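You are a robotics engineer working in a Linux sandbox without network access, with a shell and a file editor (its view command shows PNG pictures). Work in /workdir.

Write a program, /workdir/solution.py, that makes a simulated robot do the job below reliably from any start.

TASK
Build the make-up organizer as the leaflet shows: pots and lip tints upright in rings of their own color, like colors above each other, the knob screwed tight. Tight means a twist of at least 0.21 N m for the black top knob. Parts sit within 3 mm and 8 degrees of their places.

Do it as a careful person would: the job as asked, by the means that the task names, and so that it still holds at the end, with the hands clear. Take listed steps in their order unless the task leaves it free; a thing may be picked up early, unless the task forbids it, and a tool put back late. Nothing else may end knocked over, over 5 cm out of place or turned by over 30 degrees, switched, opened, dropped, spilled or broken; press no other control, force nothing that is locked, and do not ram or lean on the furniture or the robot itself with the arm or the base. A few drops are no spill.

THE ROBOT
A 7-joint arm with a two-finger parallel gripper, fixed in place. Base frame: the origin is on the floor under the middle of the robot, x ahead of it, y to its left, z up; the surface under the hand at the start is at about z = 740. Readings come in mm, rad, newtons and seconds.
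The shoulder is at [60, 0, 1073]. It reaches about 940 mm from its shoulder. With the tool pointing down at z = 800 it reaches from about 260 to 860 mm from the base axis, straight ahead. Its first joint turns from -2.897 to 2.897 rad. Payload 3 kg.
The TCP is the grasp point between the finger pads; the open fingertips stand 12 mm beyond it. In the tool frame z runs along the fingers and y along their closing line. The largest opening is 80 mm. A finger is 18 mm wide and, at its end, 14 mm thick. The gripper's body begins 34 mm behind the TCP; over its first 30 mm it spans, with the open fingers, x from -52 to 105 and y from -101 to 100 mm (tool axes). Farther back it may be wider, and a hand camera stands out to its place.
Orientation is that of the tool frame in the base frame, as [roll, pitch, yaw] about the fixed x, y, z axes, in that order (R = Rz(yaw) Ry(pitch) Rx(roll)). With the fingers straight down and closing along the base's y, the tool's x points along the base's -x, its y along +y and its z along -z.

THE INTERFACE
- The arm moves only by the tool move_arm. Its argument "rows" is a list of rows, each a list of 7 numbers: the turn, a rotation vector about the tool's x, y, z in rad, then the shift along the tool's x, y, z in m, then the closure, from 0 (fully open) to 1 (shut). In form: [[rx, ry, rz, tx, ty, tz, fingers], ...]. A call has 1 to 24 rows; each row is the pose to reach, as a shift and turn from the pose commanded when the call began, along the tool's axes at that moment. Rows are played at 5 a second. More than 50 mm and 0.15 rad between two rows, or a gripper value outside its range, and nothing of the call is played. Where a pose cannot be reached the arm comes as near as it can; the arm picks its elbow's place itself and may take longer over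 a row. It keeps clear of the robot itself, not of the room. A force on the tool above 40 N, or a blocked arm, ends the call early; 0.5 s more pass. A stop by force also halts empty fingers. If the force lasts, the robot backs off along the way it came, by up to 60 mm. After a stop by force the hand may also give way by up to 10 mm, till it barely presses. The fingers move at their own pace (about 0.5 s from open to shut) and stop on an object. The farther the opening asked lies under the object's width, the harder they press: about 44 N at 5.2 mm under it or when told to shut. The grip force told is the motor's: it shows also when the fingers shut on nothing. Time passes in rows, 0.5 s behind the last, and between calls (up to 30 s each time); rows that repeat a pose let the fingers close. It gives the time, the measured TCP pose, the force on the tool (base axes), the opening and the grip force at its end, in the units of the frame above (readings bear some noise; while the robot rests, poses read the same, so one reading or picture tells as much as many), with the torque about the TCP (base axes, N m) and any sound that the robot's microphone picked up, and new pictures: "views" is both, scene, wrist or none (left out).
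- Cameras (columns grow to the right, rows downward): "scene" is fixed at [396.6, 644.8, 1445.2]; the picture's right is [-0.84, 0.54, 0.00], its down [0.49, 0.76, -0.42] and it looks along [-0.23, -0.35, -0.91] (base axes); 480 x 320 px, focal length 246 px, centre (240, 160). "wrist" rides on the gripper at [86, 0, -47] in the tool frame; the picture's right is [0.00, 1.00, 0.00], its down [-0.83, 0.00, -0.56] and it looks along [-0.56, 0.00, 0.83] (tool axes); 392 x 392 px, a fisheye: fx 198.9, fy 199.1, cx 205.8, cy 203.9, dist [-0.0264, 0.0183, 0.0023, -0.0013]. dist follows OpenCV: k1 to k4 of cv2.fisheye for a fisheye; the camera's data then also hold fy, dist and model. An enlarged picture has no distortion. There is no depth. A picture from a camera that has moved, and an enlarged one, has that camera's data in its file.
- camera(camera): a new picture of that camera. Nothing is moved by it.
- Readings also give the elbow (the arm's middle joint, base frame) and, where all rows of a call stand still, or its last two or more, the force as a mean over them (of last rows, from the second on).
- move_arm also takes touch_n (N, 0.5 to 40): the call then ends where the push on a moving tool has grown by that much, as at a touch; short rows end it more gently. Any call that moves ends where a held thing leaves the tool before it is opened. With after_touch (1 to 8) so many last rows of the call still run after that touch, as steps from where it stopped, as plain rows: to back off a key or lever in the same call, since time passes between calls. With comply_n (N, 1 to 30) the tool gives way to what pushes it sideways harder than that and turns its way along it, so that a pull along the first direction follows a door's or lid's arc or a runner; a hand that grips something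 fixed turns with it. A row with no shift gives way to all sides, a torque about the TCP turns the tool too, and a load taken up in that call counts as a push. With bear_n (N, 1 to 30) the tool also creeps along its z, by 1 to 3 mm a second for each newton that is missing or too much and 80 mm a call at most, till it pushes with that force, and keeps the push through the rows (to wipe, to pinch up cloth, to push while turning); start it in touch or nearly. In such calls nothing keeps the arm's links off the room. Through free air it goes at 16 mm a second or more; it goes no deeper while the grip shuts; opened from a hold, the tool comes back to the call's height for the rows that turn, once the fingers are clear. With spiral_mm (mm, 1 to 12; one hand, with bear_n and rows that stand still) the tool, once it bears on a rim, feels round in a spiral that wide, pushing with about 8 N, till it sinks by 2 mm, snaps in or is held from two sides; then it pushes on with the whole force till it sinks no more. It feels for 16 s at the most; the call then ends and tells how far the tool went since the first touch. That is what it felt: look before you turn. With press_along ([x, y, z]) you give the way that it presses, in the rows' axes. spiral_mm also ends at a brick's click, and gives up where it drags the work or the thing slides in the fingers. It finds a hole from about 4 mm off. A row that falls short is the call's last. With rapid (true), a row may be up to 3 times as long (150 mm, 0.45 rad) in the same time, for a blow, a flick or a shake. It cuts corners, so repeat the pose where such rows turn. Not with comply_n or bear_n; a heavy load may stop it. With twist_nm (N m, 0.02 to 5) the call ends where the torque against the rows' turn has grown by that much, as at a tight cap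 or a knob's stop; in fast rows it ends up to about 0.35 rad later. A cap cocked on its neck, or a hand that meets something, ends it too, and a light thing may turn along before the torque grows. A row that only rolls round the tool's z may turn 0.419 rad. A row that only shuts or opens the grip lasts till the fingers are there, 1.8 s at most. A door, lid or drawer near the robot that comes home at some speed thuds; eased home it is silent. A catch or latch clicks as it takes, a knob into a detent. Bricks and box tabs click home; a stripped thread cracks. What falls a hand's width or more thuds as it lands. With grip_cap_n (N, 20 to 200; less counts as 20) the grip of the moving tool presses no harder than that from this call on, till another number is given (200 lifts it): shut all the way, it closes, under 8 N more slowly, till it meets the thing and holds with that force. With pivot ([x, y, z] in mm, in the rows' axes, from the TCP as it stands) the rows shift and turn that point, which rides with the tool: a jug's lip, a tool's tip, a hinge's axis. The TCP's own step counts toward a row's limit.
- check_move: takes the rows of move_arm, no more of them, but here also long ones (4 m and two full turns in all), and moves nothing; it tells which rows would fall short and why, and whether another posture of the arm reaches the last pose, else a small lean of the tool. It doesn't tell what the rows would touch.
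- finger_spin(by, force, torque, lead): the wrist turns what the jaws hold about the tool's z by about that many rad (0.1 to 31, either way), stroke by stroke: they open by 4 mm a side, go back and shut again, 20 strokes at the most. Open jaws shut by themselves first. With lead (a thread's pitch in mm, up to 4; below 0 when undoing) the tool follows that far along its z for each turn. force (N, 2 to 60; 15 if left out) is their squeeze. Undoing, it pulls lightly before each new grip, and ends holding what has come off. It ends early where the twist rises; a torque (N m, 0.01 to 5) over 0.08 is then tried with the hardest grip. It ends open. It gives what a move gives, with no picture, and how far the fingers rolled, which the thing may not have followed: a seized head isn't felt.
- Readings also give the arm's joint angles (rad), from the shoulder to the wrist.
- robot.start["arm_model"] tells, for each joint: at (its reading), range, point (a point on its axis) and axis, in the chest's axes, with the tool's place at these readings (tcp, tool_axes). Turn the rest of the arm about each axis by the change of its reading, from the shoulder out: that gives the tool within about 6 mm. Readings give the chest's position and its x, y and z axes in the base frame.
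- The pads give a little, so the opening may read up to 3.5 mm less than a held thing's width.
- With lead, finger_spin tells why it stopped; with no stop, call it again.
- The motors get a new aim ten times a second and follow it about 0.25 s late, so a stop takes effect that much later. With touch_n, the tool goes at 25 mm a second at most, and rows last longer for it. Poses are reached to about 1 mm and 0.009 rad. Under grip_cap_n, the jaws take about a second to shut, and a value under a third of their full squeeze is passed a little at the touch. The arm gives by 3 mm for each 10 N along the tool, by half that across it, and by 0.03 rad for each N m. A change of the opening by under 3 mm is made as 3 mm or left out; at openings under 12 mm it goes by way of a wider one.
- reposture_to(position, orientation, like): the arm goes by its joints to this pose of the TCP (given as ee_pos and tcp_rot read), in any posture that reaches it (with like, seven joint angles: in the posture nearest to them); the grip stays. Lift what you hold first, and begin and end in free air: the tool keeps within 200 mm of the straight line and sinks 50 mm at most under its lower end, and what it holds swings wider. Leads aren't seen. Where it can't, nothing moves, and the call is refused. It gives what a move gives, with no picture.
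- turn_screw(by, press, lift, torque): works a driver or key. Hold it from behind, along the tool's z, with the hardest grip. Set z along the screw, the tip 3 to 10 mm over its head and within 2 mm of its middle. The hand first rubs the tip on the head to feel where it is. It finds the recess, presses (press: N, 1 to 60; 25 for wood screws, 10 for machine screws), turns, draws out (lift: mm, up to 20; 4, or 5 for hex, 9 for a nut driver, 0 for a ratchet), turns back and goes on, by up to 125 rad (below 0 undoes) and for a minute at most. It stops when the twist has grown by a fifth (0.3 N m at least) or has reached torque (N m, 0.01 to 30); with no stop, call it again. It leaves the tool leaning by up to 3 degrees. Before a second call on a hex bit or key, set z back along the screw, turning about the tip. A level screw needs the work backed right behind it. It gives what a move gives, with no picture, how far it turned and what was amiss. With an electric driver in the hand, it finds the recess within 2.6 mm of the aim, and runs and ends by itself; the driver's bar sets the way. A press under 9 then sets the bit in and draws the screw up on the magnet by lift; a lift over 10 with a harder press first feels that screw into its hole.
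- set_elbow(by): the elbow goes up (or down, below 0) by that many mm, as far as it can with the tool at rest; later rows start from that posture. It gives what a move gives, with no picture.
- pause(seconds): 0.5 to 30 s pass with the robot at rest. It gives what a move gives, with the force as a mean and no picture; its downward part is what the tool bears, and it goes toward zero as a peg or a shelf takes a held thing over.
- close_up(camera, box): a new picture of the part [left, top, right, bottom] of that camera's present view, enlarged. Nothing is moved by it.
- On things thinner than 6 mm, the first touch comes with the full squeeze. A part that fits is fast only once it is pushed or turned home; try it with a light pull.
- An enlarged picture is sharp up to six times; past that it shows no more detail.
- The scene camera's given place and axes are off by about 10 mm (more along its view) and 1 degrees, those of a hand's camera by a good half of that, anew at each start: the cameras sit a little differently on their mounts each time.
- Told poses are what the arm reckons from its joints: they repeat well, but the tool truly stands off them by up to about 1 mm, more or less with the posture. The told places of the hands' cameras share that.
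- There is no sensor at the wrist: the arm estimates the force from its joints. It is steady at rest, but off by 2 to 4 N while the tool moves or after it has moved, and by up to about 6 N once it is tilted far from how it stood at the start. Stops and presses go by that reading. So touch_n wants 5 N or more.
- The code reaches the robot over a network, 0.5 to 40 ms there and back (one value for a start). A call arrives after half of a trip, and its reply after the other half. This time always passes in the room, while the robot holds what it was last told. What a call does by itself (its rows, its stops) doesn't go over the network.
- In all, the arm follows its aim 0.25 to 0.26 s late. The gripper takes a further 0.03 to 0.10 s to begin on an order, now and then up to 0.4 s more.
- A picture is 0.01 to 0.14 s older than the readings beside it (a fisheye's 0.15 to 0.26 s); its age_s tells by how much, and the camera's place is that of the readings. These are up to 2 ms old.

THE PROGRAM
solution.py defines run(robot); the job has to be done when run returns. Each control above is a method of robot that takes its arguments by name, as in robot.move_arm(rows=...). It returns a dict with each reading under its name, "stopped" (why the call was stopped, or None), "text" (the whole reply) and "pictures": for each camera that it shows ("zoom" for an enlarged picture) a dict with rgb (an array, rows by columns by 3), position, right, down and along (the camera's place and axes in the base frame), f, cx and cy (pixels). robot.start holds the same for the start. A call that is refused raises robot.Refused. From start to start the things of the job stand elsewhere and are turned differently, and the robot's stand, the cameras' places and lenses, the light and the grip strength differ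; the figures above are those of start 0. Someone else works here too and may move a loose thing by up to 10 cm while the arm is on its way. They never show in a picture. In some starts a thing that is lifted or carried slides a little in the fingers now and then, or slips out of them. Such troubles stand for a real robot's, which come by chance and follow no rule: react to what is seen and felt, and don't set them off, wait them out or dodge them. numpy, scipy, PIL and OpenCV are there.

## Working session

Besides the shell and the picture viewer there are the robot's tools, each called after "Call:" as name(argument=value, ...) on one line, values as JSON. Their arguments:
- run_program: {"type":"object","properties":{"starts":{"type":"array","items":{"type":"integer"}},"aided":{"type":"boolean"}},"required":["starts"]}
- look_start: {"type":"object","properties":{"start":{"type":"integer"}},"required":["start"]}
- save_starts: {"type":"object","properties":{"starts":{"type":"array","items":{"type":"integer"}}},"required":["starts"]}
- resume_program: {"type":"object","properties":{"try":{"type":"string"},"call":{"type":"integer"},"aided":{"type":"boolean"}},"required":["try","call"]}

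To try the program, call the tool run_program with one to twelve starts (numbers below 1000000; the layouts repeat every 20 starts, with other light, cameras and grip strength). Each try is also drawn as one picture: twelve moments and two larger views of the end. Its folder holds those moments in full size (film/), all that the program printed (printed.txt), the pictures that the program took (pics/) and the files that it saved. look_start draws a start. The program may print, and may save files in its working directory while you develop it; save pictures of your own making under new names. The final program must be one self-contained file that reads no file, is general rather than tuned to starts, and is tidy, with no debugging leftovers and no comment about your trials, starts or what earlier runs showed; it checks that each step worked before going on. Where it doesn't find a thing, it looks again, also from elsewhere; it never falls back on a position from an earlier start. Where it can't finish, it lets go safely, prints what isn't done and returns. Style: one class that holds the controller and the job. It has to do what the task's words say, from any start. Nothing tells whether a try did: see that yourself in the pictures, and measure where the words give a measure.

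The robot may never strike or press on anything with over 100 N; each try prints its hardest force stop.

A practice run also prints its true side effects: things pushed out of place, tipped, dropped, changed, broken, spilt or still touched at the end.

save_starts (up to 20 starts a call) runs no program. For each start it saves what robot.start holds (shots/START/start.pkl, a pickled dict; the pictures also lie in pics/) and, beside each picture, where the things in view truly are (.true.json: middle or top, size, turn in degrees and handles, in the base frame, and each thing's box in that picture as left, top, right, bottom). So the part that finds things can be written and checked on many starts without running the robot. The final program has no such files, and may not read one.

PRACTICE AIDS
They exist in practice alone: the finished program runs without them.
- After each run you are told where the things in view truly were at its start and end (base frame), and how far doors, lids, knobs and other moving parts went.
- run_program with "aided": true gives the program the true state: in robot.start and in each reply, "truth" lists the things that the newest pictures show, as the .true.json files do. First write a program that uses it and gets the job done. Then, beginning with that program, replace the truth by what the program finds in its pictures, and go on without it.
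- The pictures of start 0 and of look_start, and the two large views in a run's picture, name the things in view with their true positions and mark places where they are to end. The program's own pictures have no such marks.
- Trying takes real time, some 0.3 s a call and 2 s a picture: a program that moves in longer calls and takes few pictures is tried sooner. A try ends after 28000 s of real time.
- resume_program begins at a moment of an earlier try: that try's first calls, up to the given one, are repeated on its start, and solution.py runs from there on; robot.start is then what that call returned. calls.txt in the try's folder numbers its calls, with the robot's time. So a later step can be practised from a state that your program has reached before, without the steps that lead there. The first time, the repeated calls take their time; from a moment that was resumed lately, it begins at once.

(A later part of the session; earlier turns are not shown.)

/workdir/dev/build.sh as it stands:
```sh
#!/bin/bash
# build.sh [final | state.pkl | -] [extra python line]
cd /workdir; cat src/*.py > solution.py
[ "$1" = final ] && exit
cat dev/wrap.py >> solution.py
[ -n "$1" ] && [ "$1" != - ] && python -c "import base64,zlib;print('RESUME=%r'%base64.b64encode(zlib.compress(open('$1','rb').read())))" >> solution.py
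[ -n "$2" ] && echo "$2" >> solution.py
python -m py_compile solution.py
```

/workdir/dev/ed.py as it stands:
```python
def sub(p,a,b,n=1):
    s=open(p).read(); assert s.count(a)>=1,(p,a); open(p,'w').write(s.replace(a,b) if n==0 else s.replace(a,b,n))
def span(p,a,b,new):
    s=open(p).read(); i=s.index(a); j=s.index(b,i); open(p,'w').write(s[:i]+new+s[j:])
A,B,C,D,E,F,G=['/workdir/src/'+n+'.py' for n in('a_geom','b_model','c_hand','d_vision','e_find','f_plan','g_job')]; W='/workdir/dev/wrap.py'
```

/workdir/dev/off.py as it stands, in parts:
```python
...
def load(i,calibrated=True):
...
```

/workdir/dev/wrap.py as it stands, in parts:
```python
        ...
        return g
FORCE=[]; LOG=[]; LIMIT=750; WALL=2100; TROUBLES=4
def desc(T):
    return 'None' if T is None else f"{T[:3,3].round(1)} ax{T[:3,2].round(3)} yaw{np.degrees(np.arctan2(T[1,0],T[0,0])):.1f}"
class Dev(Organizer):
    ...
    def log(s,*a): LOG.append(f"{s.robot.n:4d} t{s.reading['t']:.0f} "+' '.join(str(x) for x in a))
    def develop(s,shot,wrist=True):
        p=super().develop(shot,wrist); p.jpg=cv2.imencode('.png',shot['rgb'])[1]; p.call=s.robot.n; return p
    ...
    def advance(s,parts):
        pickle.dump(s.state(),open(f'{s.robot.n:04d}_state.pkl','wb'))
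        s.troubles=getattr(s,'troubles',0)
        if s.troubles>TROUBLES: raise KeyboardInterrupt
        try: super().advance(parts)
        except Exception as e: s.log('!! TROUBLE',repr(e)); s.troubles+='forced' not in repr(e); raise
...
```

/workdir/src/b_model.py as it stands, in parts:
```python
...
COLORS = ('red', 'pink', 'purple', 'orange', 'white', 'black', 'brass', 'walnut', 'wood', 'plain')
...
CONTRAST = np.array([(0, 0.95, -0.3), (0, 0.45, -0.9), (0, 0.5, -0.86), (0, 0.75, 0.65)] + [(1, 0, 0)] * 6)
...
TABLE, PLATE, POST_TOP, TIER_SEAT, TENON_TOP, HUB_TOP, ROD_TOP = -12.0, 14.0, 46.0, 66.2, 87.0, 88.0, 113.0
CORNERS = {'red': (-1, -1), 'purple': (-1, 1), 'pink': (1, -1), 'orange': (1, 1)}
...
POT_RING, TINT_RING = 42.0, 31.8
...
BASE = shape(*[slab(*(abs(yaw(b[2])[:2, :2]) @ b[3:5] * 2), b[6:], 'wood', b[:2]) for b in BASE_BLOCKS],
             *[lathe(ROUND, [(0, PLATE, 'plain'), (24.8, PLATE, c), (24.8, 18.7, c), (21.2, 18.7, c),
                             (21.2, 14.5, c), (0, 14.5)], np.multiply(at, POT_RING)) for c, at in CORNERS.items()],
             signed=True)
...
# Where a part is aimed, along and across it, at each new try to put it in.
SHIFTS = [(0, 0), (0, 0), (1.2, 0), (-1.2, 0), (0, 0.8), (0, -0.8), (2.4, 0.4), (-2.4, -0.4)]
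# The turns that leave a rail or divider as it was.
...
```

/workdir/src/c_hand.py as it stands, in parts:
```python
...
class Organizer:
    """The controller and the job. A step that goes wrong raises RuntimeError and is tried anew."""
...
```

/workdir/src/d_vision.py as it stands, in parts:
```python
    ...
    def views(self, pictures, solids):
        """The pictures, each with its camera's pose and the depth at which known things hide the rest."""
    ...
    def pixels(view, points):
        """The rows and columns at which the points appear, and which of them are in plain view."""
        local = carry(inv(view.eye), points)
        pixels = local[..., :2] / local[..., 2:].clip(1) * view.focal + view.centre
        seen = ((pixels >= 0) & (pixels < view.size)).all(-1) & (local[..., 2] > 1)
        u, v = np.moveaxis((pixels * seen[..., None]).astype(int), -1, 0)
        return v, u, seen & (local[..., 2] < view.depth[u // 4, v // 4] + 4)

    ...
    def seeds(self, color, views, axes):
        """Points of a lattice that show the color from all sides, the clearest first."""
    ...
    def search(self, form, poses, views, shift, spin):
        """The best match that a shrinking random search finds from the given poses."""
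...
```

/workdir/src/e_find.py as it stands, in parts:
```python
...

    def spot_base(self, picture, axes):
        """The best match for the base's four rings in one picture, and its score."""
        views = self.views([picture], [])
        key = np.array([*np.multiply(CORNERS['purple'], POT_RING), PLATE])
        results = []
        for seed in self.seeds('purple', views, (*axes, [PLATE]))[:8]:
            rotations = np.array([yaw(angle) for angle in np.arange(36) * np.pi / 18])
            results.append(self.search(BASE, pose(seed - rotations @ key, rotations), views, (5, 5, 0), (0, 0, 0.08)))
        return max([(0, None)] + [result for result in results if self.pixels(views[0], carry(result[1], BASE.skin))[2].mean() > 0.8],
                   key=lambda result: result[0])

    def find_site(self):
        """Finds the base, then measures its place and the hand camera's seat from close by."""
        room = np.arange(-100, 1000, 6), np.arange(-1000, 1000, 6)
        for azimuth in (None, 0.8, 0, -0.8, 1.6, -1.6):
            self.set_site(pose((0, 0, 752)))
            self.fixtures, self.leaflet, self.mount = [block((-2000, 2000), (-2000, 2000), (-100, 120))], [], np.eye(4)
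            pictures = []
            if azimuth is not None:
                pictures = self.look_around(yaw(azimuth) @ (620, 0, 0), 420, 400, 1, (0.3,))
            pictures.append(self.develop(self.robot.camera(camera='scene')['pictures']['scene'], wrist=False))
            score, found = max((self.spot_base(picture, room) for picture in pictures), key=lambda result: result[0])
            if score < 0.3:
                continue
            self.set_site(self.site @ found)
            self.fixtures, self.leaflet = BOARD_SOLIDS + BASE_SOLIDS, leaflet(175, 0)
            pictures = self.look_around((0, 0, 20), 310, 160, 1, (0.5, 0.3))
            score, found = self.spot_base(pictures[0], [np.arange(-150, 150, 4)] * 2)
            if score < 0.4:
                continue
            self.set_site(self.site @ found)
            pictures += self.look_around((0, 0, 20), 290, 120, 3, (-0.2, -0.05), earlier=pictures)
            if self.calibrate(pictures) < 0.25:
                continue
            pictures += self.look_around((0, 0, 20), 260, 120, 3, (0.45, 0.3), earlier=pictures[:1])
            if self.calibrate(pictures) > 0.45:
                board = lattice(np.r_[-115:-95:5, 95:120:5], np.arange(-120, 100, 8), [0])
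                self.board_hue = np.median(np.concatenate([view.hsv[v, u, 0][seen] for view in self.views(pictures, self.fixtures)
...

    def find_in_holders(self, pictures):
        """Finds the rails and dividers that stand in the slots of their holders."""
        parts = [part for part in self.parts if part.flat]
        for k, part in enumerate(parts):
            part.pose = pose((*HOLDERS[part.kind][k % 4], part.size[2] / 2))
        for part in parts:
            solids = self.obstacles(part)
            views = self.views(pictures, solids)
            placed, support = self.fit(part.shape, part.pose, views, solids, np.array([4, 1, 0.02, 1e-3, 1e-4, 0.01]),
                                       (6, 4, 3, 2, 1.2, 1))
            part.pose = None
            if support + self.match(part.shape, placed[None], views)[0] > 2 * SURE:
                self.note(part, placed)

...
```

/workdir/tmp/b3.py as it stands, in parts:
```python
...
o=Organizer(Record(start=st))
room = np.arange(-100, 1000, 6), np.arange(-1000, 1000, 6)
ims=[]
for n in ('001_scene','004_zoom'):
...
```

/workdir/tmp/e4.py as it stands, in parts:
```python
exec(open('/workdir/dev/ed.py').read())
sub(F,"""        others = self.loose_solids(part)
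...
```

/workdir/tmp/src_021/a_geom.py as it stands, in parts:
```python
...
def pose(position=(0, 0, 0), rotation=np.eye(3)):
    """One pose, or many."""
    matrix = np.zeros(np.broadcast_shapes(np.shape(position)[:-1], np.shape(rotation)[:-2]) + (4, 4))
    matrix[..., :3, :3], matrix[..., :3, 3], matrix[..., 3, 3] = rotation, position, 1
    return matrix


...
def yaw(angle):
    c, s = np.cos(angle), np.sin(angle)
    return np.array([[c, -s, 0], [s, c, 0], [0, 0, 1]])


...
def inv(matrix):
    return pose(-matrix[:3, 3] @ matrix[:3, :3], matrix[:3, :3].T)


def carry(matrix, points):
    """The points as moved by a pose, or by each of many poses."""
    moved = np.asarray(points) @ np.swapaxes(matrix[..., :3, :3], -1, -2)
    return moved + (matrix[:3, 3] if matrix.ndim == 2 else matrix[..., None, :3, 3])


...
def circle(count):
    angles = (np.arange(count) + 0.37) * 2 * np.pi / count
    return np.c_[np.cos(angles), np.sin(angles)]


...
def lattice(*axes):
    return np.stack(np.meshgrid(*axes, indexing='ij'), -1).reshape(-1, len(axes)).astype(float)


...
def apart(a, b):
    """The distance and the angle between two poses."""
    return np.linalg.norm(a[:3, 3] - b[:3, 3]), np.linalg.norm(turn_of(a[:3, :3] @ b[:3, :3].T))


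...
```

View /workdir/tmp/a.png

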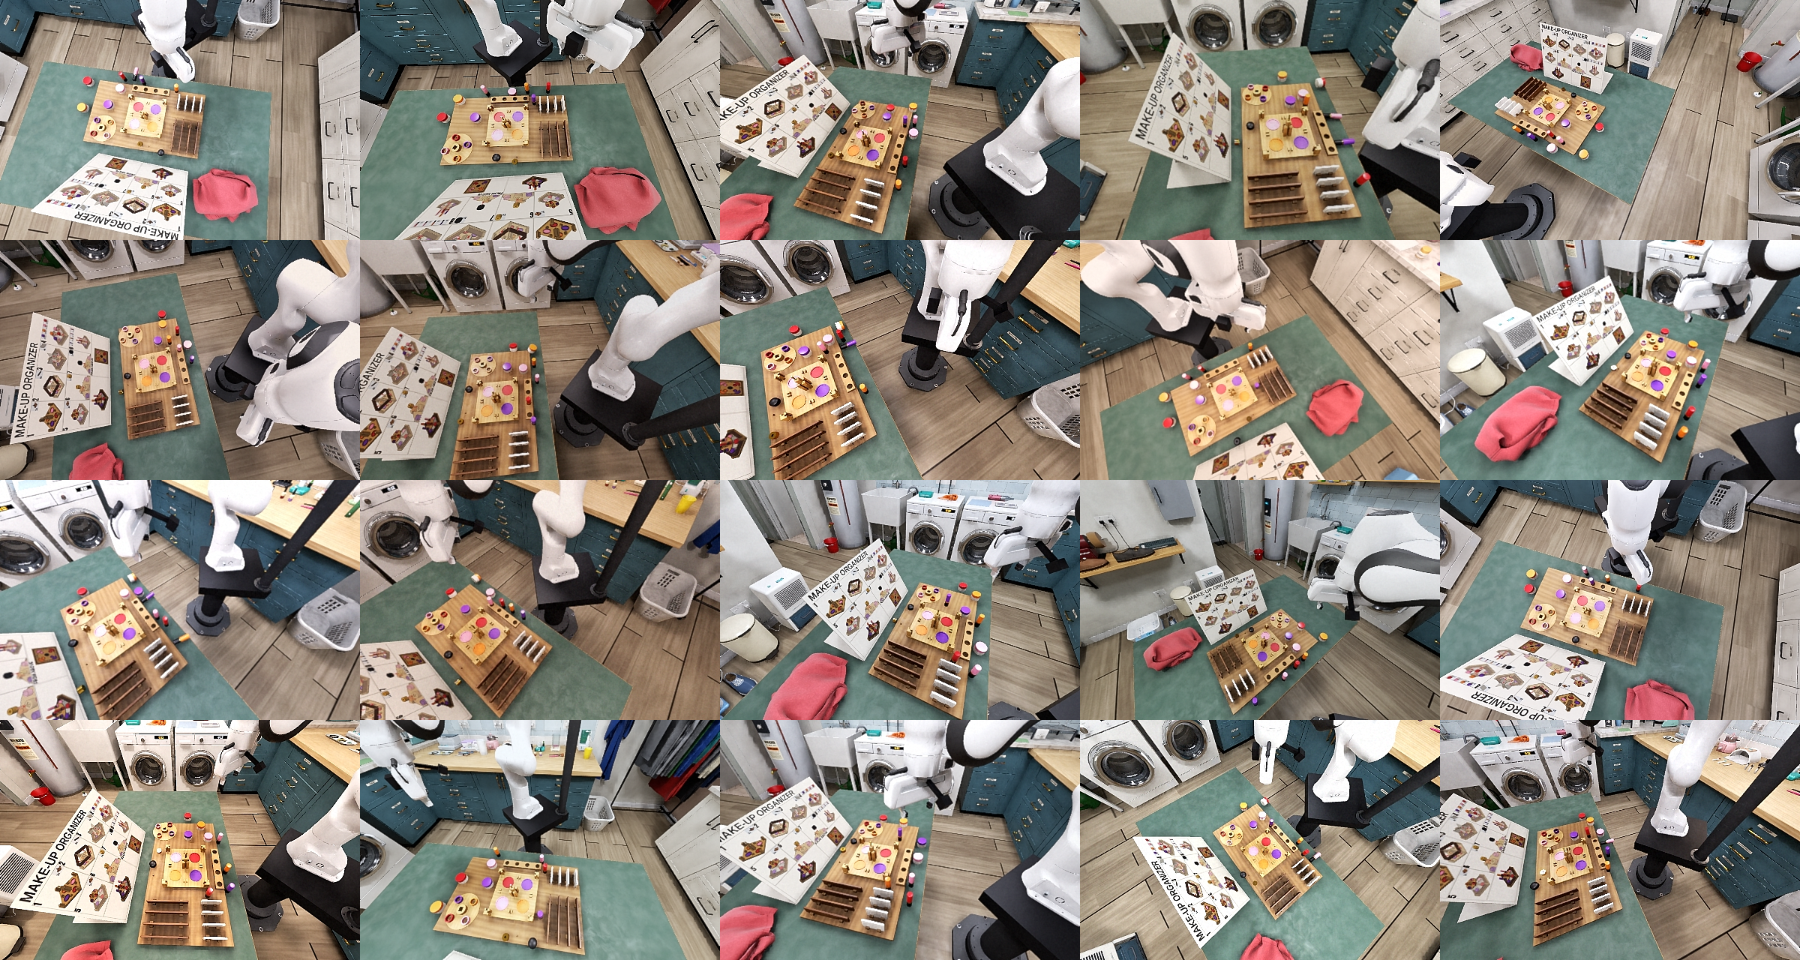

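```bash
cd /workdir && python - <<'E'
exec(open('/workdir/dev/ed.py').read())
span(E,"    def spot_base(","    def find_site(",'''    def spot_base(self, picture, xs, ys):
        """The place within the ranges at which a picture best shows the base's four colors, and its score."""
        grid = np.stack(np.meshgrid(np.arange(*xs, 5.0), np.arange(*ys, 5.0), [PLATE], indexing='ij'), -1)[:, :, 0]
        v, u, seen = self.pixels(self.views([picture], [])[0], grid)
        chroma = picture.lab[v, u] * (0, 1, 1)
        around = np.median([np.roll(chroma, np.round(6.2 * way).astype(int), (0, 1)) for way in circle(9)], 0)
        change = ndimage.gaussian_filter(chroma - around, (1.2, 1.2, 0))
        spots = {}
        for color in CORNERS:
            way = CONTRAST[COLORS.index(color)]
            aside = np.linalg.norm(np.cross(change, way), axis=2)
            spots[color] = ndimage.gaussian_filter(np.tanh((change @ way - 0.6 * aside) / 12) * seen, 0.8)
        angles = np.arange(90) * np.pi / 45
        scores = np.array([sum(np.roll(spots[color], -np.round(yaw(angle)[:2, :2] @ at * POT_RING / 5).astype(int), (0, 1))
                               for color, at in CORNERS.items()) for angle in angles]) / 4
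        k, i, j = np.unravel_index(scores.argmax(), scores.shape)
        return scores.max(), pose((*grid[i, j, :2], 0), yaw(angles[k]))

''')
sub(E,"        room = np.arange(-100, 1000, 6), np.arange(-1000, 1000, 6)\n","")
sub(E,"self.spot_base(picture, room)","self.spot_base(picture, (-100, 1000), (-1000, 1000))")
sub(E,"self.spot_base(pictures[0], [np.arange(-150, 150, 4)] * 2)","self.spot_base(pictures[0], (-200, 200), (-200, 200))")
E
cat > tmp/b4.py <<'E'
exec(open('/workdir/dev/off.py').read())
import json
def shot(f):
    d=json.load(open(f+'.json')); d['rgb']=cv2.imread(f+'.png')[:,:,::-1]; return d
out=[]
def test(o,p,B,tag,R=((-100,1000),(-1000,1000))):
    sc,T=o.spot_base(p,*R); q=Record(**vars(p)); q.lab=p.lab.copy()
    v,u,s=o.pixels(o.views([p],[])[0],carry(T,lattice(np.arange(-75,75,.7),np.arange(-75,75,.7),[14]))); q.lab[v,u]=np.median(p.lab[v,u],0); s2,_=o.spot_base(q,*R)
    d,a=apart(T,inv(o.site)@B); out.append(f"{tag}:{sc:.2f}/{s2:.2f}/{d:.0f}/{np.degrees(a):.0f}")
t=time.time()
for i in list(range(20))+list(range(100,120)):
    st=pickle.load(open(f'/workdir/shots/{i}/start.pkl','rb')); o=Organizer(Record(start=st)); B=pickle.load(open(f'/workdir/data/s{i%20}.pkl','rb'))[2]
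    test(o,o.develop(st['pictures']['scene'],wrist=False),B,i)
print((time.time()-t)/80)
B=pickle.load(open(f'/workdir/data/s3.pkl','rb'))[2]
for n in ('001_scene','004_zoom'): test(o,o.develop(shot(f'/workdir/runs/023_start23/pics/{n}'),wrist=False),B,n)
for i in range(20):
    o,P,st,B=load(i,False); test(o,P['a_0'],B,f'w{i}',((-200,200),(-200,200)))
print(' '.join(out))
E
python tmp/b4.py
```

```text
0.31050084829330443
0:0.94/0.71/8/1 1:0.91/0.69/29/1 2:0.94/0.89/18/1 3:0.88/0.72/27/9 4:0.86/0.71/1/8 5:0.94/0.66/17/1 6:0.85/0.77/110/89 7:0.89/0.67/18/1 8:0.94/0.67/19/1 9:0.90/0.70/14/3 10:0.94/0.72/13/1 11:0.85/0.66/20/1 12:0.88/0.70/9/5 13:0.98/0.79/8/1 14:0.94/0.68/4/1 15:0.93/0.68/14/1 16:0.81/0.80/10/9 17:0.96/0.73/10/1 18:0.94/0.62/19/1 19:0.78/0.65/97/97 100:0.84/0.71/17/1 101:0.91/0.73/28/1 102:0.96/0.79/18/1 103:0.93/0.82/27/1 104:0.90/0.76/51/4 105:0.97/0.55/27/1 106:0.91/0.57/10/5 107:0.84/0.70/24/1 108:0.88/0.58/8/1 109:0.93/0.71/103/97 110:0.77/0.73/18/1 111:0.98/0.73/28/1 112:0.95/0.66/17/3 113:0.98/0.74/14/3 114:0.93/0.66/7/1 115:0.83/0.69/32/1 116:0.91/0.83/8/1 117:0.79/0.74/18/1 118:0.93/0.69/8/5 119:0.90/0.67/23/1 001_scene:0.80/0.66/20/5 004_zoom:0.88/0.71/17/1 w0:0.98/0.57/10/4 w1:0.97/0.58/7/4 w2:0.97/0.52/16/4 w3:0.99/0.56/5/4 w4:0.97/0.54/5/4 w5:0.98/0.51/16/4 w6:0.97/0.48/14/4 w7:0.96/0.46/16/8 w8:0.98/0.52/16/4 w9:0.96/0.60/5/8 w10:0.98/0.37/15/4 w11:0.92/0.52/25/4 w12:0.93/0.54/11/4 w13:0.98/0.47/10/4 w14:0.96/0.61/5/4 w15:0.99/0.50/5/4 w16:0.97/0.47/10/8 w17:0.99/0.49/7/4 w18:0.89/0.55/11/4 w19:0.97/0.43/16/4
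```

```bash
cd /workdir && python - <<'E'
exec(open('/workdir/dev/ed.py').read())
span(E,"        scores = np.array([sum(np.roll(spots","        k, i, j = np.unravel",'''        scores = np.array([[np.roll(spots[color], -np.round(yaw(angle)[:2, :2] @ at * POT_RING / 5).astype(int), (0, 1))
                            for color, at in CORNERS.items()] for angle in angles])
        scores = (scores.min(1) + scores.mean(1)) / 2
''')
E
cat >> tmp/b4.py <<'E'
m=[float(x.split(':')[1].split('/')[0])-float(x.split('/')[1]) for x in out]; print('MARG',np.sort(m)[:8],'bad',[x for x in out if float(x.split('/')[-1])>15])
E
for k in 0.6 1.0 1.5; do sed -i -E "s/change @ way - [0-9.]+ \* aside/change @ way - $k * aside/" src/e_find.py; python tmp/b4.py | tail -1; done
```

```text
MARG [0.01 0.03 0.04 0.05 0.05 0.06 0.08 0.1 ] bad ['6:0.78/0.52/110/89', '19:0.54/0.49/97/97', '107:0.76/0.49/91/89', '109:0.89/0.44/103/97', '117:0.58/0.55/235/177']
MARG [0.05 0.05 0.05 0.05 0.05 0.07 0.07 0.09] bad ['6:0.71/0.42/110/89', '19:0.49/0.44/97/97', '107:0.71/0.41/91/89', '109:0.87/0.38/103/97', '115:0.46/0.39/77/89', '116:0.71/0.36/96/89']
MARG [0.   0.   0.03 0.04 0.06 0.09 0.1  0.12] bad ['6:0.57/0.40/111/97', '11:0.37/0.23/90/77', '12:0.52/0.32/88/85', '18:0.51/0.22/78/89', '19:0.43/0.37/97/97', '100:0.40/0.28/178/177', '107:0.55/0.36/91/89', '109:0.79/0.30/100/97', '110:0.29/0.26/273/177', '114:0.70/0.28/97/89', '115:0.35/0.35/81/79', '116:0.64/0.28/96/89', '117:0.34/0.34/221/161', '119:0.60/0.29/110/97']
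```

```bash
cd /workdir && python - <<'E'
exec(open('/workdir/dev/ed.py').read())
span(E,"    def spot_base(","    def find_site(",'''    def spot_base(self, picture, axes):
        """The best match for the base's four rings in one picture, and its score."""
        views = self.views([picture], [])
        key = np.array([*np.multiply(CORNERS['purple'], POT_RING), PLATE])
        rotations = np.array([yaw(angle) for angle in np.arange(36) * np.pi / 18])
        results = [self.search(BASE, pose(seed - rotations @ key, rotations), views, (5, 5, 0), (0, 0, 0.08))
                   for seed in self.seeds('purple', views, (*axes, [PLATE]))[:12]]
        whole = [result for result in results if self.pixels(views[0], carry(result[1], BASE.skin))[2].mean() > 0.8]
        return max([(0, None)] + whole, key=lambda result: result[0])

''')
sub(E,"        for azimuth in (None,","        room = np.arange(-100, 1000, 6), np.arange(-1000, 1000, 6)\n        for azimuth in (None,")
sub(E,"self.spot_base(picture, (-100, 1000), (-1000, 1000))","self.spot_base(picture, room)")
sub(E,"self.spot_base(pictures[0], (-200, 200), (-200, 200))","self.spot_base(pictures[0], [np.arange(-200, 200, 4)] * 2) if pictures else (0, None)")
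sub(E,"if score < 0.3:\n                continue","if score < 0.1:\n                continue")
sub(E,"if score < 0.4:\n                continue","if score < 0.15:\n                continue")
sub(B,"SHIFTS = [(0, 0), (0, 0), (1.2, 0), (-1.2, 0), (0, 0.8), (0, -0.8), (2.4, 0.4), (-2.4, -0.4)]","SHIFTS = [(0, 0), (-1, 0), (1, 0), (0, 0), (0, 0.8), (0, -0.8), (2.2, 0.4), (-2.2, -0.4)]")
sub(W,"        s.troubles=getattr","        if SURVEY: raise KeyboardInterrupt\n        s.troubles=getattr")
sub(W,"FORCE=[]; LOG","SURVEY=False; FORCE=[]; LOG")
sub(W,"    def find_in_holders(","    def spot_base(s,*a):\n        r=super().spot_base(*a); s.log('spot_base',round(r[0],2),desc(r[1])); return r\n    def find_in_holders(")
E
cat > tmp/b5.py <<'E'
exec(open('/workdir/dev/off.py').read())
for i in list(range(20))+list(range(100,120)):
    st=pickle.load(open(f'/workdir/shots/{i}/start.pkl','rb')); w=st['pictures']['wrist']['rgb']; m=w.max(2)[w.sum(2)>0]
    print(i,int(np.median(m)),int(100*(m>245).mean()),end=' | ')
E
python tmp/b5.py; dev/build.sh - "SURVEY=True"
```

```text
0 110 0 | 1 128 0 | 2 136 0 | 3 126 0 | 4 134 0 | 5 129 0 | 6 143 0 | 7 150 7 | 8 134 3 | 9 151 7 | 10 135 1 | 11 145 8 | 12 137 0 | 13 143 1 | 14 126 0 | 15 135 1 | 16 141 1 | 17 116 0 | 18 152 7 | 19 161 2 | 100 152 9 | 101 139 5 | 102 131 0 | 103 138 2 | 104 119 0 | 105 136 3 | 106 141 0 | 107 120 0 | 108 131 0 | 109 135 3 | 110 143 0 | 111 149 8 | 112 161 6 | 113 139 1 | 114 131 1 | 115 165 5 | 116 158 2 | 117 174 16 | 118 134 1 | 119 149 1 | 
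```

Call:
run_program(starts=[23,100,111,112,115,117,119,106], aided=true)

```text
start 23: the program ran to its end; ended at 272 s after 114 calls; force stops 0; side effects: none; picture: runs/025_start23/film.png
truly, at the start (base frame, mm): long side rail middle [262.0, 545.0, 767.0], turned 45.0 degrees; white divider middle [152.0, 435.0, 775.0], turned 45.0 degrees; long side rail middle [286.0, 520.0, 767.0], turned 45.0 degrees; white divider middle [177.0, 410.0, 775.0], turned 45.0 degrees; long side rail middle [311.0, 495.0, 767.0], turned 45.0 degrees; white divider middle [201.0, 385.0, 775.0], turned 45.0 degrees; long side rail middle [336.0, 470.0, 767.0], turned 45.0 degrees; white divider middle [226.0, 361.0, 775.0], turned 45.0 degrees; red blush pot middle [434.0, 1.0, 760.0], turned -37.0 degrees; pink blush pot middle [448.0, 126.0, 768.0], turned -62.0 degrees; orange blush pot middle [594.0, 67.0, 756.0], turned -155.0 degrees; purple blush pot middle [467.0, 191.0, 768.0], turned -45.0 degrees; round upper tier middle [608.0, 231.0, 763.0], turned -59.0 degrees; brass collar middle [509.0, 451.0, 750.0], turned -47.0 degrees; red lip tint middle [134.0, 325.0, 775.0], turned -18.0 degrees; pink lip tint middle [310.0, 135.0, 749.0], turned -53.0 degrees
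truly, at the end (base frame, mm): long side rail middle [262.0, 545.0, 767.0], turned 45.0 degrees; white divider middle [152.0, 435.0, 775.0], turned 45.0 degrees; long side rail middle [286.0, 520.0, 767.0], turned 45.0 degrees; white divider middle [177.0, 410.0, 775.0], turned 45.0 degrees; long side rail middle [311.0, 495.0, 767.0], turned 45.0 degrees; white divider middle [201.0, 385.0, 775.0], turned 45.0 degrees; long side rail middle [336.0, 470.0, 767.0], turned 45.0 degrees; white divider middle [226.0, 361.0, 775.0], turned 45.0 degrees; red blush pot middle [434.0, 1.0, 760.0], turned -37.0 degrees; pink blush pot middle [448.0, 126.0, 768.0], turned -62.0 degrees; orange blush pot middle [594.0, 67.0, 756.0], turned -155.0 degrees; purple blush pot middle [467.0, 191.0, 768.0], turned -45.0 degrees; round upper tier middle [608.0, 231.0, 763.0], turned -59.0 degrees; brass collar middle [509.0, 451.0, 750.0], turned -47.0 degrees; red lip tint middle [134.0, 325.0, 775.0], turned -18.0 degrees; pink lip tint middle [310.0, 135.0, 749.0], turned -53.0 degrees
ABORTED
calls 114 sim 272s wall 601s in calls 246s; missed 0 slid 0 fail 0

start 100: the program ran to its end; ended at 234 s after 120 calls; force stops 0; side effects: none; picture: runs/025_start100/film.png
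truly, at the start (base frame, mm): long side rail middle [297.0, 651.0, 767.0], turned 45.0 degrees; white divider middle [187.0, 541.0, 775.0], turned 45.0 degrees; long side rail middle [322.0, 626.0, 767.0], turned 45.0 degrees; white divider middle [212.0, 516.0, 775.0], turned 45.0 degrees; long side rail middle [346.0, 601.0, 767.0], turned 45.0 degrees; white divider middle [237.0, 491.0, 775.0], turned 45.0 degrees; long side rail middle [371.0, 576.0, 767.0], turned 45.0 degrees; white divider middle [262.0, 467.0, 775.0], turned 45.0 degrees; red blush pot middle [557.0, 105.0, 756.0], turned 75.0 degrees; pink blush pot middle [447.0, 242.0, 768.0], turned -45.0 degrees; orange blush pot middle [646.0, 209.0, 756.0], turned -149.0 degrees; purple blush pot middle [535.0, 278.0, 768.0], turned 11.0 degrees; round upper tier middle [620.0, 352.0, 763.0], turned 45.0 degrees; brass collar middle [518.0, 518.0, 759.0], turned -127.0 degrees; red lip tint middle [404.0, 199.0, 775.0], turned 6.0 degrees; pink lip tint middle [345.0, 207.0, 749.0], turned -45.0 degrees
truly, at the end (base frame, mm): long side rail middle [297.0, 651.0, 767.0], turned 45.0 degrees; white divider middle [187.0, 541.0, 775.0], turned 45.0 degrees; long side rail middle [322.0, 626.0, 767.0], turned 45.0 degrees; white divider middle [212.0, 516.0, 775.0], turned 45.0 degrees; long side rail middle [346.0, 601.0, 767.0], turned 45.0 degrees; white divider middle [237.0, 491.0, 775.0], turned 45.0 degrees; long side rail middle [371.0, 576.0, 767.0], turned 45.0 degrees; white divider middle [262.0, 467.0, 775.0], turned 45.0 degrees; red blush pot middle [557.0, 105.0, 756.0], turned 75.0 degrees; pink blush pot middle [447.0, 242.0, 768.0], turned -45.0 degrees; orange blush pot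 middle [646.0, 209.0, 756.0], turned -149.0 degrees; purple blush pot middle [535.0, 278.0, 768.0], turned 11.0 degrees; round upper tier middle [620.0, 352.0, 763.0], turned 45.0 degrees; brass collar middle [518.0, 518.0, 759.0], turned -127.0 degrees; red lip tint middle [404.0, 199.0, 775.0], turned 6.0 degrees; pink lip tint middle [345.0, 207.0, 749.0], turned -45.0 degrees
ABORTED
calls 120 sim 234s wall 594s in calls 226s; missed 0 slid 0 fail 0

start 111: the program ran to its end; ended at 236 s after 104 calls; force stops 0; side effects: none; picture: runs/025_start111/film.png
truly, at the start (base frame, mm): long side rail middle [297.0, 580.0, 767.0], turned 45.0 degrees; white divider middle [187.0, 470.0, 775.0], turned 45.0 degrees; long side rail middle [322.0, 555.0, 767.0], turned 45.0 degrees; white divider middle [212.0, 446.0, 775.0], turned 45.0 degrees; long side rail middle [346.0, 530.0, 767.0], turned 45.0 degrees; white divider middle [237.0, 421.0, 775.0], turned 45.0 degrees; long side rail middle [371.0, 506.0, 767.0], turned 45.0 degrees; white divider middle [262.0, 396.0, 775.0], turned 45.0 degrees; red blush pot middle [591.0, 112.0, 762.0], turned 129.0 degrees; pink blush pot middle [396.0, 133.0, 756.0], turned -3.0 degrees; orange blush pot middle [477.0, 28.0, 760.0], turned 136.0 degrees; purple blush pot middle [502.0, 226.0, 768.0], turned -45.0 degrees; round upper tier middle [635.0, 266.0, 763.0], turned -90.0 degrees; brass collar middle [502.0, 527.0, 750.0], turned 135.0 degrees; red lip tint middle [332.0, 215.0, 775.0], turned 24.0 degrees; pink lip tint middle [385.0, 209.0, 787.0], turned -45.0 degrees
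truly, at the end (base frame, mm): long side rail middle [297.0, 580.0, 767.0], turned 45.0 degrees; white divider middle [187.0, 470.0, 775.0], turned 45.0 degrees; long side rail middle [322.0, 555.0, 767.0], turned 45.0 degrees; white divider middle [212.0, 446.0, 775.0], turned 45.0 degrees; long side rail middle [346.0, 530.0, 767.0], turned 45.0 degrees; white divider middle [237.0, 421.0, 775.0], turned 45.0 degrees; long side rail middle [371.0, 506.0, 767.0], turned 45.0 degrees; white divider middle [262.0, 396.0, 775.0], turned 45.0 degrees; red blush pot middle [591.0, 112.0, 762.0], turned 129.0 degrees; pink blush pot middle [396.0, 133.0, 756.0], turned -3.0 degrees; orange blush pot middle [477.0, 28.0, 760.0], turned 136.0 degrees; purple blush pot middle [502.0, 226.0, 768.0], turned -45.0 degrees; round upper tier middle [635.0, 266.0, 763.0], turned -90.0 degrees; brass collar middle [502.0, 527.0, 750.0], turned 135.0 degrees; red lip tint middle [332.0, 215.0, 775.0], turned 24.0 degrees; pink lip tint middle [385.0, 209.0, 787.0], turned -45.0 degrees
ABORTED
calls 104 sim 236s wall 603s in calls 218s; missed 0 slid 0 fail 0

start 112: the program ran to its end; ended at 222 s after 103 calls; force stops 0; side effects: none; picture: runs/025_start112/film.png
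truly, at the start (base frame, mm): long side rail middle [403.0, 615.0, 767.0], turned 45.0 degrees; white divider middle [293.0, 506.0, 775.0], turned 45.0 degrees; long side rail middle [428.0, 591.0, 767.0], turned 45.0 degrees; white divider middle [318.0, 481.0, 775.0], turned 45.0 degrees; long side rail middle [452.0, 566.0, 767.0], turned 45.0 degrees; white divider middle [343.0, 456.0, 775.0], turned 45.0 degrees; long side rail middle [477.0, 541.0, 767.0], turned 45.0 degrees; white divider middle [368.0, 431.0, 775.0], turned 45.0 degrees; red blush pot middle [709.0, 117.0, 756.0], turned -170.0 degrees; pink blush pot middle [387.0, 279.0, 756.0], turned 76.0 degrees; orange blush pot middle [618.0, 110.0, 768.0], turned 80.0 degrees; purple blush pot middle [551.0, 228.0, 768.0], turned 119.0 degrees; round upper tier middle [726.0, 316.0, 763.0], turned 45.0 degrees; brass collar middle [630.0, 533.0, 750.0], turned 138.0 degrees; red lip tint middle [380.0, 405.0, 787.0], turned -91.0 degrees; pink lip tint middle [324.0, 365.0, 775.0], turned -105.0 degrees
truly, at the end (base frame, mm): long side rail middle [403.0, 615.0, 767.0], turned 45.0 degrees; white divider middle [293.0, 506.0, 775.0], turned 45.0 degrees; long side rail middle [428.0, 591.0, 767.0], turned 45.0 degrees; white divider middle [318.0, 481.0, 775.0], turned 45.0 degrees; long side rail middle [452.0, 566.0, 767.0], turned 45.0 degrees; white divider middle [343.0, 456.0, 775.0], turned 45.0 degrees; long side rail middle [477.0, 541.0, 767.0], turned 45.0 degrees; white divider middle [368.0, 431.0, 775.0], turned 45.0 degrees; red blush pot middle [709.0, 117.0, 756.0], turned -170.0 degrees; pink blush pot middle [387.0, 279.0, 756.0], turned 76.0 degrees; orange blush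 pot middle [618.0, 110.0, 768.0], turned 80.0 degrees; purple blush pot middle [551.0, 228.0, 768.0], turned 119.0 degrees; round upper tier middle [726.0, 316.0, 763.0], turned 45.0 degrees; brass collar middle [630.0, 533.0, 750.0], turned 138.0 degrees; red lip tint middle [380.0, 405.0, 787.0], turned -91.0 degrees; pink lip tint middle [324.0, 365.0, 775.0], turned -105.0 degrees
ABORTED
calls 103 sim 222s wall 623s in calls 202s; missed 0 slid 0 fail 0

start 115: the program ran to its end; ended at 306 s after 124 calls; force stops 0; side effects: none; picture: runs/025_start115/film.png
truly, at the start (base frame, mm): long side rail middle [261.0, 686.0, 767.0], turned 45.0 degrees; white divider middle [152.0, 576.0, 775.0], turned 45.0 degrees; long side rail middle [286.0, 661.0, 767.0], turned 45.0 degrees; white divider middle [177.0, 552.0, 775.0], turned 45.0 degrees; long side rail middle [311.0, 636.0, 767.0], turned 45.0 degrees; white divider middle [201.0, 527.0, 775.0], turned 45.0 degrees; long side rail middle [336.0, 612.0, 767.0], turned 45.0 degrees; white divider middle [226.0, 502.0, 775.0], turned 45.0 degrees; red blush pot middle [606.0, 230.0, 756.0], turned -156.0 degrees; pink blush pot middle [424.0, 272.0, 768.0], turned 130.0 degrees; orange blush pot middle [500.0, 238.0, 768.0], turned 95.0 degrees; purple blush pot middle [501.0, 335.0, 768.0], turned -45.0 degrees; round upper tier middle [616.0, 393.0, 763.0], turned -33.0 degrees; brass collar middle [535.0, 494.0, 759.0], turned 135.0 degrees; red lip tint middle [250.0, 485.0, 787.0], turned -64.0 degrees; pink lip tint middle [378.0, 243.0, 775.0], turned 132.0 degrees
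truly, at the end (base frame, mm): long side rail middle [261.0, 686.0, 767.0], turned 45.0 degrees; white divider middle [152.0, 576.0, 775.0], turned 45.0 degrees; long side rail middle [286.0, 661.0, 767.0], turned 45.0 degrees; white divider middle [177.0, 552.0, 775.0], turned 45.0 degrees; long side rail middle [311.0, 636.0, 767.0], turned 45.0 degrees; white divider middle [201.0, 527.0, 775.0], turned 45.0 degrees; long side rail middle [336.0, 612.0, 767.0], turned 45.0 degrees; white divider middle [226.0, 502.0, 775.0], turned 45.0 degrees; red blush pot middle [606.0, 230.0, 756.0], turned -156.0 degrees; pink blush pot middle [424.0, 272.0, 768.0], turned 130.0 degrees; orange blush pot middle [500.0, 238.0, 768.0], turned 95.0 degrees; purple blush pot middle [501.0, 335.0, 768.0], turned -45.0 degrees; round upper tier middle [616.0, 393.0, 763.0], turned -33.0 degrees; brass collar middle [535.0, 494.0, 759.0], turned 135.0 degrees; red lip tint middle [250.0, 485.0, 787.0], turned -64.0 degrees; pink lip tint middle [378.0, 243.0, 775.0], turned 132.0 degrees
ABORTED
calls 124 sim 306s wall 663s in calls 272s; missed 0 slid 0 fail 0

start 117: the program ran to its end; ended at 204 s after 103 calls; force stops 0; side effects: none; picture: runs/025_start117/film.png
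truly, at the start (base frame, mm): long side rail middle [368.0, 721.0, 767.0], turned 45.0 degrees; white divider middle [258.0, 612.0, 775.0], turned 45.0 degrees; long side rail middle [392.0, 697.0, 767.0], turned 45.0 degrees; white divider middle [283.0, 587.0, 775.0], turned 45.0 degrees; long side rail middle [417.0, 672.0, 767.0], turned 45.0 degrees; white divider middle [308.0, 562.0, 775.0], turned 45.0 degrees; long side rail middle [442.0, 647.0, 767.0], turned 45.0 degrees; white divider middle [332.0, 537.0, 775.0], turned 45.0 degrees; red blush pot middle [735.0, 325.0, 756.0], turned -55.0 degrees; pink blush pot middle [407.0, 334.0, 756.0], turned -129.0 degrees; orange blush pot middle [637.0, 257.0, 768.0], turned 60.0 degrees; purple blush pot middle [474.0, 261.0, 756.0], turned -110.0 degrees; round upper tier middle [691.0, 422.0, 763.0], turned 45.0 degrees; brass collar middle [621.0, 587.0, 759.0], turned 3.0 degrees; red lip tint middle [267.0, 476.0, 775.0], turned 164.0 degrees; pink lip tint middle [323.0, 428.0, 775.0], turned 77.0 degrees
truly, at the end (base frame, mm): long side rail middle [368.0, 721.0, 767.0], turned 45.0 degrees; white divider middle [258.0, 612.0, 775.0], turned 45.0 degrees; long side rail middle [392.0, 697.0, 767.0], turned 45.0 degrees; white divider middle [283.0, 587.0, 775.0], turned 45.0 degrees; long side rail middle [417.0, 672.0, 767.0], turned 45.0 degrees; white divider middle [308.0, 562.0, 775.0], turned 45.0 degrees; long side rail middle [442.0, 647.0, 767.0], turned 45.0 degrees; white divider middle [332.0, 537.0, 775.0], turned 45.0 degrees; red blush pot middle [735.0, 325.0, 756.0], turned -55.0 degrees; pink blush pot middle [407.0, 334.0, 756.0], turned -129.0 degrees; orange blush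 pot middle [637.0, 257.0, 768.0], turned 60.0 degrees; purple blush pot middle [474.0, 261.0, 756.0], turned -110.0 degrees; round upper tier middle [691.0, 422.0, 763.0], turned 45.0 degrees; brass collar middle [621.0, 587.0, 759.0], turned 3.0 degrees; red lip tint middle [267.0, 476.0, 775.0], turned 164.0 degrees; pink lip tint middle [323.0, 428.0, 775.0], turned 77.0 degrees
ABORTED
calls 103 sim 204s wall 578s in calls 191s; missed 0 slid 0 fail 0

start 119: the program ran to its end; ended at 195 s after 96 calls; force stops 0; side effects: none; picture: runs/025_start119/film.png
truly, at the start (base frame, mm): long side rail middle [261.0, 686.0, 767.0], turned 45.0 degrees; white divider middle [152.0, 576.0, 775.0], turned 45.0 degrees; long side rail middle [286.0, 661.0, 767.0], turned 45.0 degrees; white divider middle [177.0, 552.0, 775.0], turned 45.0 degrees; long side rail middle [311.0, 636.0, 767.0], turned 45.0 degrees; white divider middle [201.0, 527.0, 775.0], turned 45.0 degrees; long side rail middle [336.0, 612.0, 767.0], turned 45.0 degrees; white divider middle [226.0, 502.0, 775.0], turned 45.0 degrees; red blush pot middle [529.0, 174.0, 756.0], turned -108.0 degrees; pink blush pot middle [358.0, 246.0, 756.0], turned 21.0 degrees; orange blush pot middle [452.0, 197.0, 768.0], turned -15.0 degrees; purple blush pot middle [467.0, 332.0, 768.0], turned -45.0 degrees; round upper tier middle [585.0, 387.0, 763.0], turned 45.0 degrees; brass collar middle [466.0, 559.0, 759.0], turned 146.0 degrees; red lip tint middle [402.0, 296.0, 787.0], turned -177.0 degrees; pink lip tint middle [296.0, 282.0, 749.0], turned 133.0 degrees
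truly, at the end (base frame, mm): long side rail middle [261.0, 686.0, 767.0], turned 45.0 degrees; white divider middle [152.0, 576.0, 775.0], turned 45.0 degrees; long side rail middle [286.0, 661.0, 767.0], turned 45.0 degrees; white divider middle [177.0, 552.0, 775.0], turned 45.0 degrees; long side rail middle [311.0, 636.0, 767.0], turned 45.0 degrees; white divider middle [201.0, 527.0, 775.0], turned 45.0 degrees; long side rail middle [336.0, 612.0, 767.0], turned 45.0 degrees; white divider middle [226.0, 502.0, 775.0], turned 45.0 degrees; red blush pot middle [529.0, 174.0, 756.0], turned -108.0 degrees; pink blush pot middle [358.0, 246.0, 756.0], turned 21.0 degrees; orange blush pot middle [452.0, 197.0, 768.0], turned -15.0 degrees; purple blush pot middle [467.0, 332.0, 768.0], turned -45.0 degrees; round upper tier middle [585.0, 387.0, 763.0], turned 45.0 degrees; brass collar middle [466.0, 559.0, 759.0], turned 146.0 degrees; red lip tint middle [402.0, 296.0, 787.0], turned -177.0 degrees; pink lip tint middle [296.0, 282.0, 749.0], turned 133.0 degrees
ABORTED
calls 96 sim 194s wall 546s in calls 182s; missed 0 slid 0 fail 0

start 106: the program ran to its end; ended at 206 s after 101 calls; force stops 0; side effects: none; picture: runs/025_start106/film.png
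truly, at the start (base frame, mm): long side rail middle [226.0, 651.0, 767.0], turned 45.0 degrees; white divider middle [117.0, 541.0, 775.0], turned 45.0 degrees; long side rail middle [251.0, 626.0, 767.0], turned 45.0 degrees; white divider middle [141.0, 516.0, 775.0], turned 45.0 degrees; long side rail middle [276.0, 601.0, 767.0], turned 45.0 degrees; white divider middle [166.0, 491.0, 775.0], turned 45.0 degrees; long side rail middle [301.0, 576.0, 767.0], turned 45.0 degrees; white divider middle [191.0, 467.0, 775.0], turned 45.0 degrees; red blush pot middle [512.0, 174.0, 762.0], turned -153.0 degrees; pink blush pot middle [376.0, 242.0, 768.0], turned -45.0 degrees; orange blush pot middle [428.0, 116.0, 762.0], turned 80.0 degrees; purple blush pot middle [442.0, 286.0, 768.0], turned 46.0 degrees; round upper tier middle [549.0, 351.0, 763.0], turned 45.0 degrees; brass collar middle [408.0, 583.0, 759.0], turned 66.0 degrees; red lip tint middle [244.0, 350.0, 787.0], turned -45.0 degrees; pink lip tint middle [286.0, 243.0, 775.0], turned -165.0 degrees
truly, at the end (base frame, mm): long side rail middle [226.0, 651.0, 767.0], turned 45.0 degrees; white divider middle [117.0, 541.0, 775.0], turned 45.0 degrees; long side rail middle [251.0, 626.0, 767.0], turned 45.0 degrees; white divider middle [141.0, 516.0, 775.0], turned 45.0 degrees; long side rail middle [276.0, 601.0, 767.0], turned 45.0 degrees; white divider middle [166.0, 491.0, 775.0], turned 45.0 degrees; long side rail middle [301.0, 576.0, 767.0], turned 45.0 degrees; white divider middle [191.0, 467.0, 775.0], turned 45.0 degrees; red blush pot middle [512.0, 174.0, 762.0], turned -153.0 degrees; pink blush pot middle [376.0, 242.0, 768.0], turned -45.0 degrees; orange blush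 pot middle [428.0, 116.0, 762.0], turned 80.0 degrees; purple blush pot middle [442.0, 286.0, 768.0], turned 46.0 degrees; round upper tier middle [549.0, 351.0, 763.0], turned 45.0 degrees; brass collar middle [408.0, 583.0, 759.0], turned 66.0 degrees; red lip tint middle [244.0, 350.0, 787.0], turned -45.0 degrees; pink lip tint middle [286.0, 243.0, 775.0], turned -165.0 degrees
ABORTED
calls 101 sim 206s wall 554s in calls 193s; missed 0 slid 0 fail 0
```

```bash
cd /workdir; for d in runs/025*; do echo "== $d"; python - $d/log.txt <<'P'
import sys,re
o=[]
for l in open(sys.argv[1]):
    l=re.sub(r' +',' ',l.strip())
    m=re.search(r'locate (.*?) (-?\d\.?\d*) \[ ?(\S+) (\S+) (\S+?) ?\] ax\[ ?(\S+) (\S+) (\S+?) ?\].* (\S+)s$',l)
    if m: o.append(f"{m[1].split()[0][:3]}{m[1].split()[-1][:3]} {m[2]}"+('' if float(m[8])>.99 else f'(z{m[8]})')+(f'[{float(m[3]):.0f},{float(m[4]):.0f},{float(m[5]):.0f}]' if float(m[2])<.55 else ''))
    elif 'spot_base' in l or 'calibrate' in l: o.append(l.split()[2][:3]+l.split()[3])
    elif 'holders' in l: o.append('H'+','.join(re.findall(r'\((0\.\d+)',l))+(' MISSING' if 'False' in l else ''))
    elif 'check_move' in l or 'reposture' in l: pass
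    else: o.append(l[:60])
print('; '.join(o))
P
done
```

```text
== runs/025_start100
spo0.12; spo0.21; cal0.04; spo0.34; spo0.33; spo0.34; cal0.7; cal0.72; 109 t188 leaflet 206 -0.05; H0.6,0.55,0.55,0.62,0.6,0.62,0.61,0.53; tietie 0.44[82,-190,12]; tietie 0.54[82,-190,12]; redpot 0.69; purpot 0.75; pinpot 0.79; orapot 0.71; redtin 0.73; purtin 0.78; pintin 0.62(z0.); oratin 0.72; blakno 0.62; bracol 0.67
== runs/025_start106
spo0.44; spo0.69; cal0.81; cal0.83; 88 t154 leaflet 211 -0.05; H0.7,0.65,0.66,0.64,0.62,0.63,0.61,0.6; tietie 0.46[82,-190,12]; tietie 0.46[82,-190,12]; redpot 0.81(z0.93); purpot 0.75; pinpot 0.78; orapot 0.82(z0.91); redtin 0.77; purtin 0.84; pintin 0.84; oratin 0.76; blakno 0.62; bracol 0.75
== runs/025_start111
spo0.76; spo0.83; cal0.72; cal0.75; 82 t142 leaflet 204 -0.02; H0.52,0.45,0.42,0.53,0.59,0.58,0.57,0.51; tietie 0.47[82,-211,12]; tietie 0.59; redpot 0.78(z0.92); purpot 0.73; pinpot 0.8; orapot 0.71(z0.); redtin 0.61; purtin 0.75; pintin 0.75; oratin 0.74; blakno 0.6; bracol 0.54(z0.21)[2,5,20]; bracol 0.39(z0.28)[1,6,17]
== runs/025_start112
spo0.71; spo0.51; cal0.74; cal0.77; 82 t132 leaflet 191 0.01; H0.68,0.65,0.57,0.56,0.54,0.55,0.64,0.63 MISSING; tietie 0.44[82,-190,12]; tietie 0.54[82,-190,12]; redpot 0.7; purpot 0.82; pinpot 0.83; orapot 0.68; redtin 0.69; purtin 0.6; pintin 0.81; oratin 0.7; blakno 0.59; bracol 0.51(z-0.13)[0,0,21]; bracol 0.54(z0.02)[7,3,48]; whidiv 0.6
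== runs/025_start115
spo0.64; spo0.77; cal0.78; cal0.8; 89 t168 leaflet 210 0.02; H0.65,0.61,0.61,0.67,0.56,0.58,0.68,0.69 MISSING; tietie 0.41[108,-208,12]; tietie 0.46[108,-208,12]; redpot 0.76; purpot 0.62; pinpot 0.67; orapot 0.74; redtin 0.7; purtin 0.71; pintin 0.76; oratin 0.8; blakno 0.5[142,-9,12]; blakno 0.47[142,-9,12]; bracol 0.8; whidiv 0.5[-90,145,24]; whidiv 0.44[-90,145,23]
== runs/025_start117
spo0.21; spo0.51; cal0.75; cal0.78; 80 t128 leaflet 186 -0.03; H0.61,0.54,0.54,0.63,0.53,0.58,0.59,0.59; tietie 0.46[82,-190,12]; tietie 0.52[82,-190,11]; redpot 0.55; redpot 0.6; purpot 0.87; pinpot 0.77; orapot 0.75; redtin 0.63; purtin 0.72; pintin 0.85; oratin 0.68; blakno 0.59; bracol 0.65
== runs/025_start119
spo0.55; spo0.71; cal0.4; cal0.73; 85 t148 leaflet 215 -0.04; H0.54,0.45,0.42,0.56,0.58,0.57,0.58,0.57; tietie 0.39[82,-190,12]; tietie 0.38[82,-190,12]; redpot 0.71; purpot 0.72; pinpot 0.74; orapot 0.76; redtin 0.66; purtin 0.75; pintin 0.65(z0.); oratin 0.66; blakno 0.63; bracol 0.61
== runs/025_start23
spo0.28; spo0.46; cal0.7; cal0.73; 80 t127 leaflet 196 0.03; H0.56,0.48,0.46,0.59,0.49,0.49,0.46,0.47; tietie 0.44[88,-217,12]; tietie 0.55; redpot 0.68(z-0.); purpot 0.76; pinpot 0.68; orapot 0.67; redtin 0.76; purtin 0.65(z0.); pintin 0.53(z0.)[-190,-74,-2]; pintin 0.6(z0.); oratin 0.62; blakno 0.54[124,-47,12]; blakno 0.51[124,-47,12]; bracol 0.59(z0.)
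```

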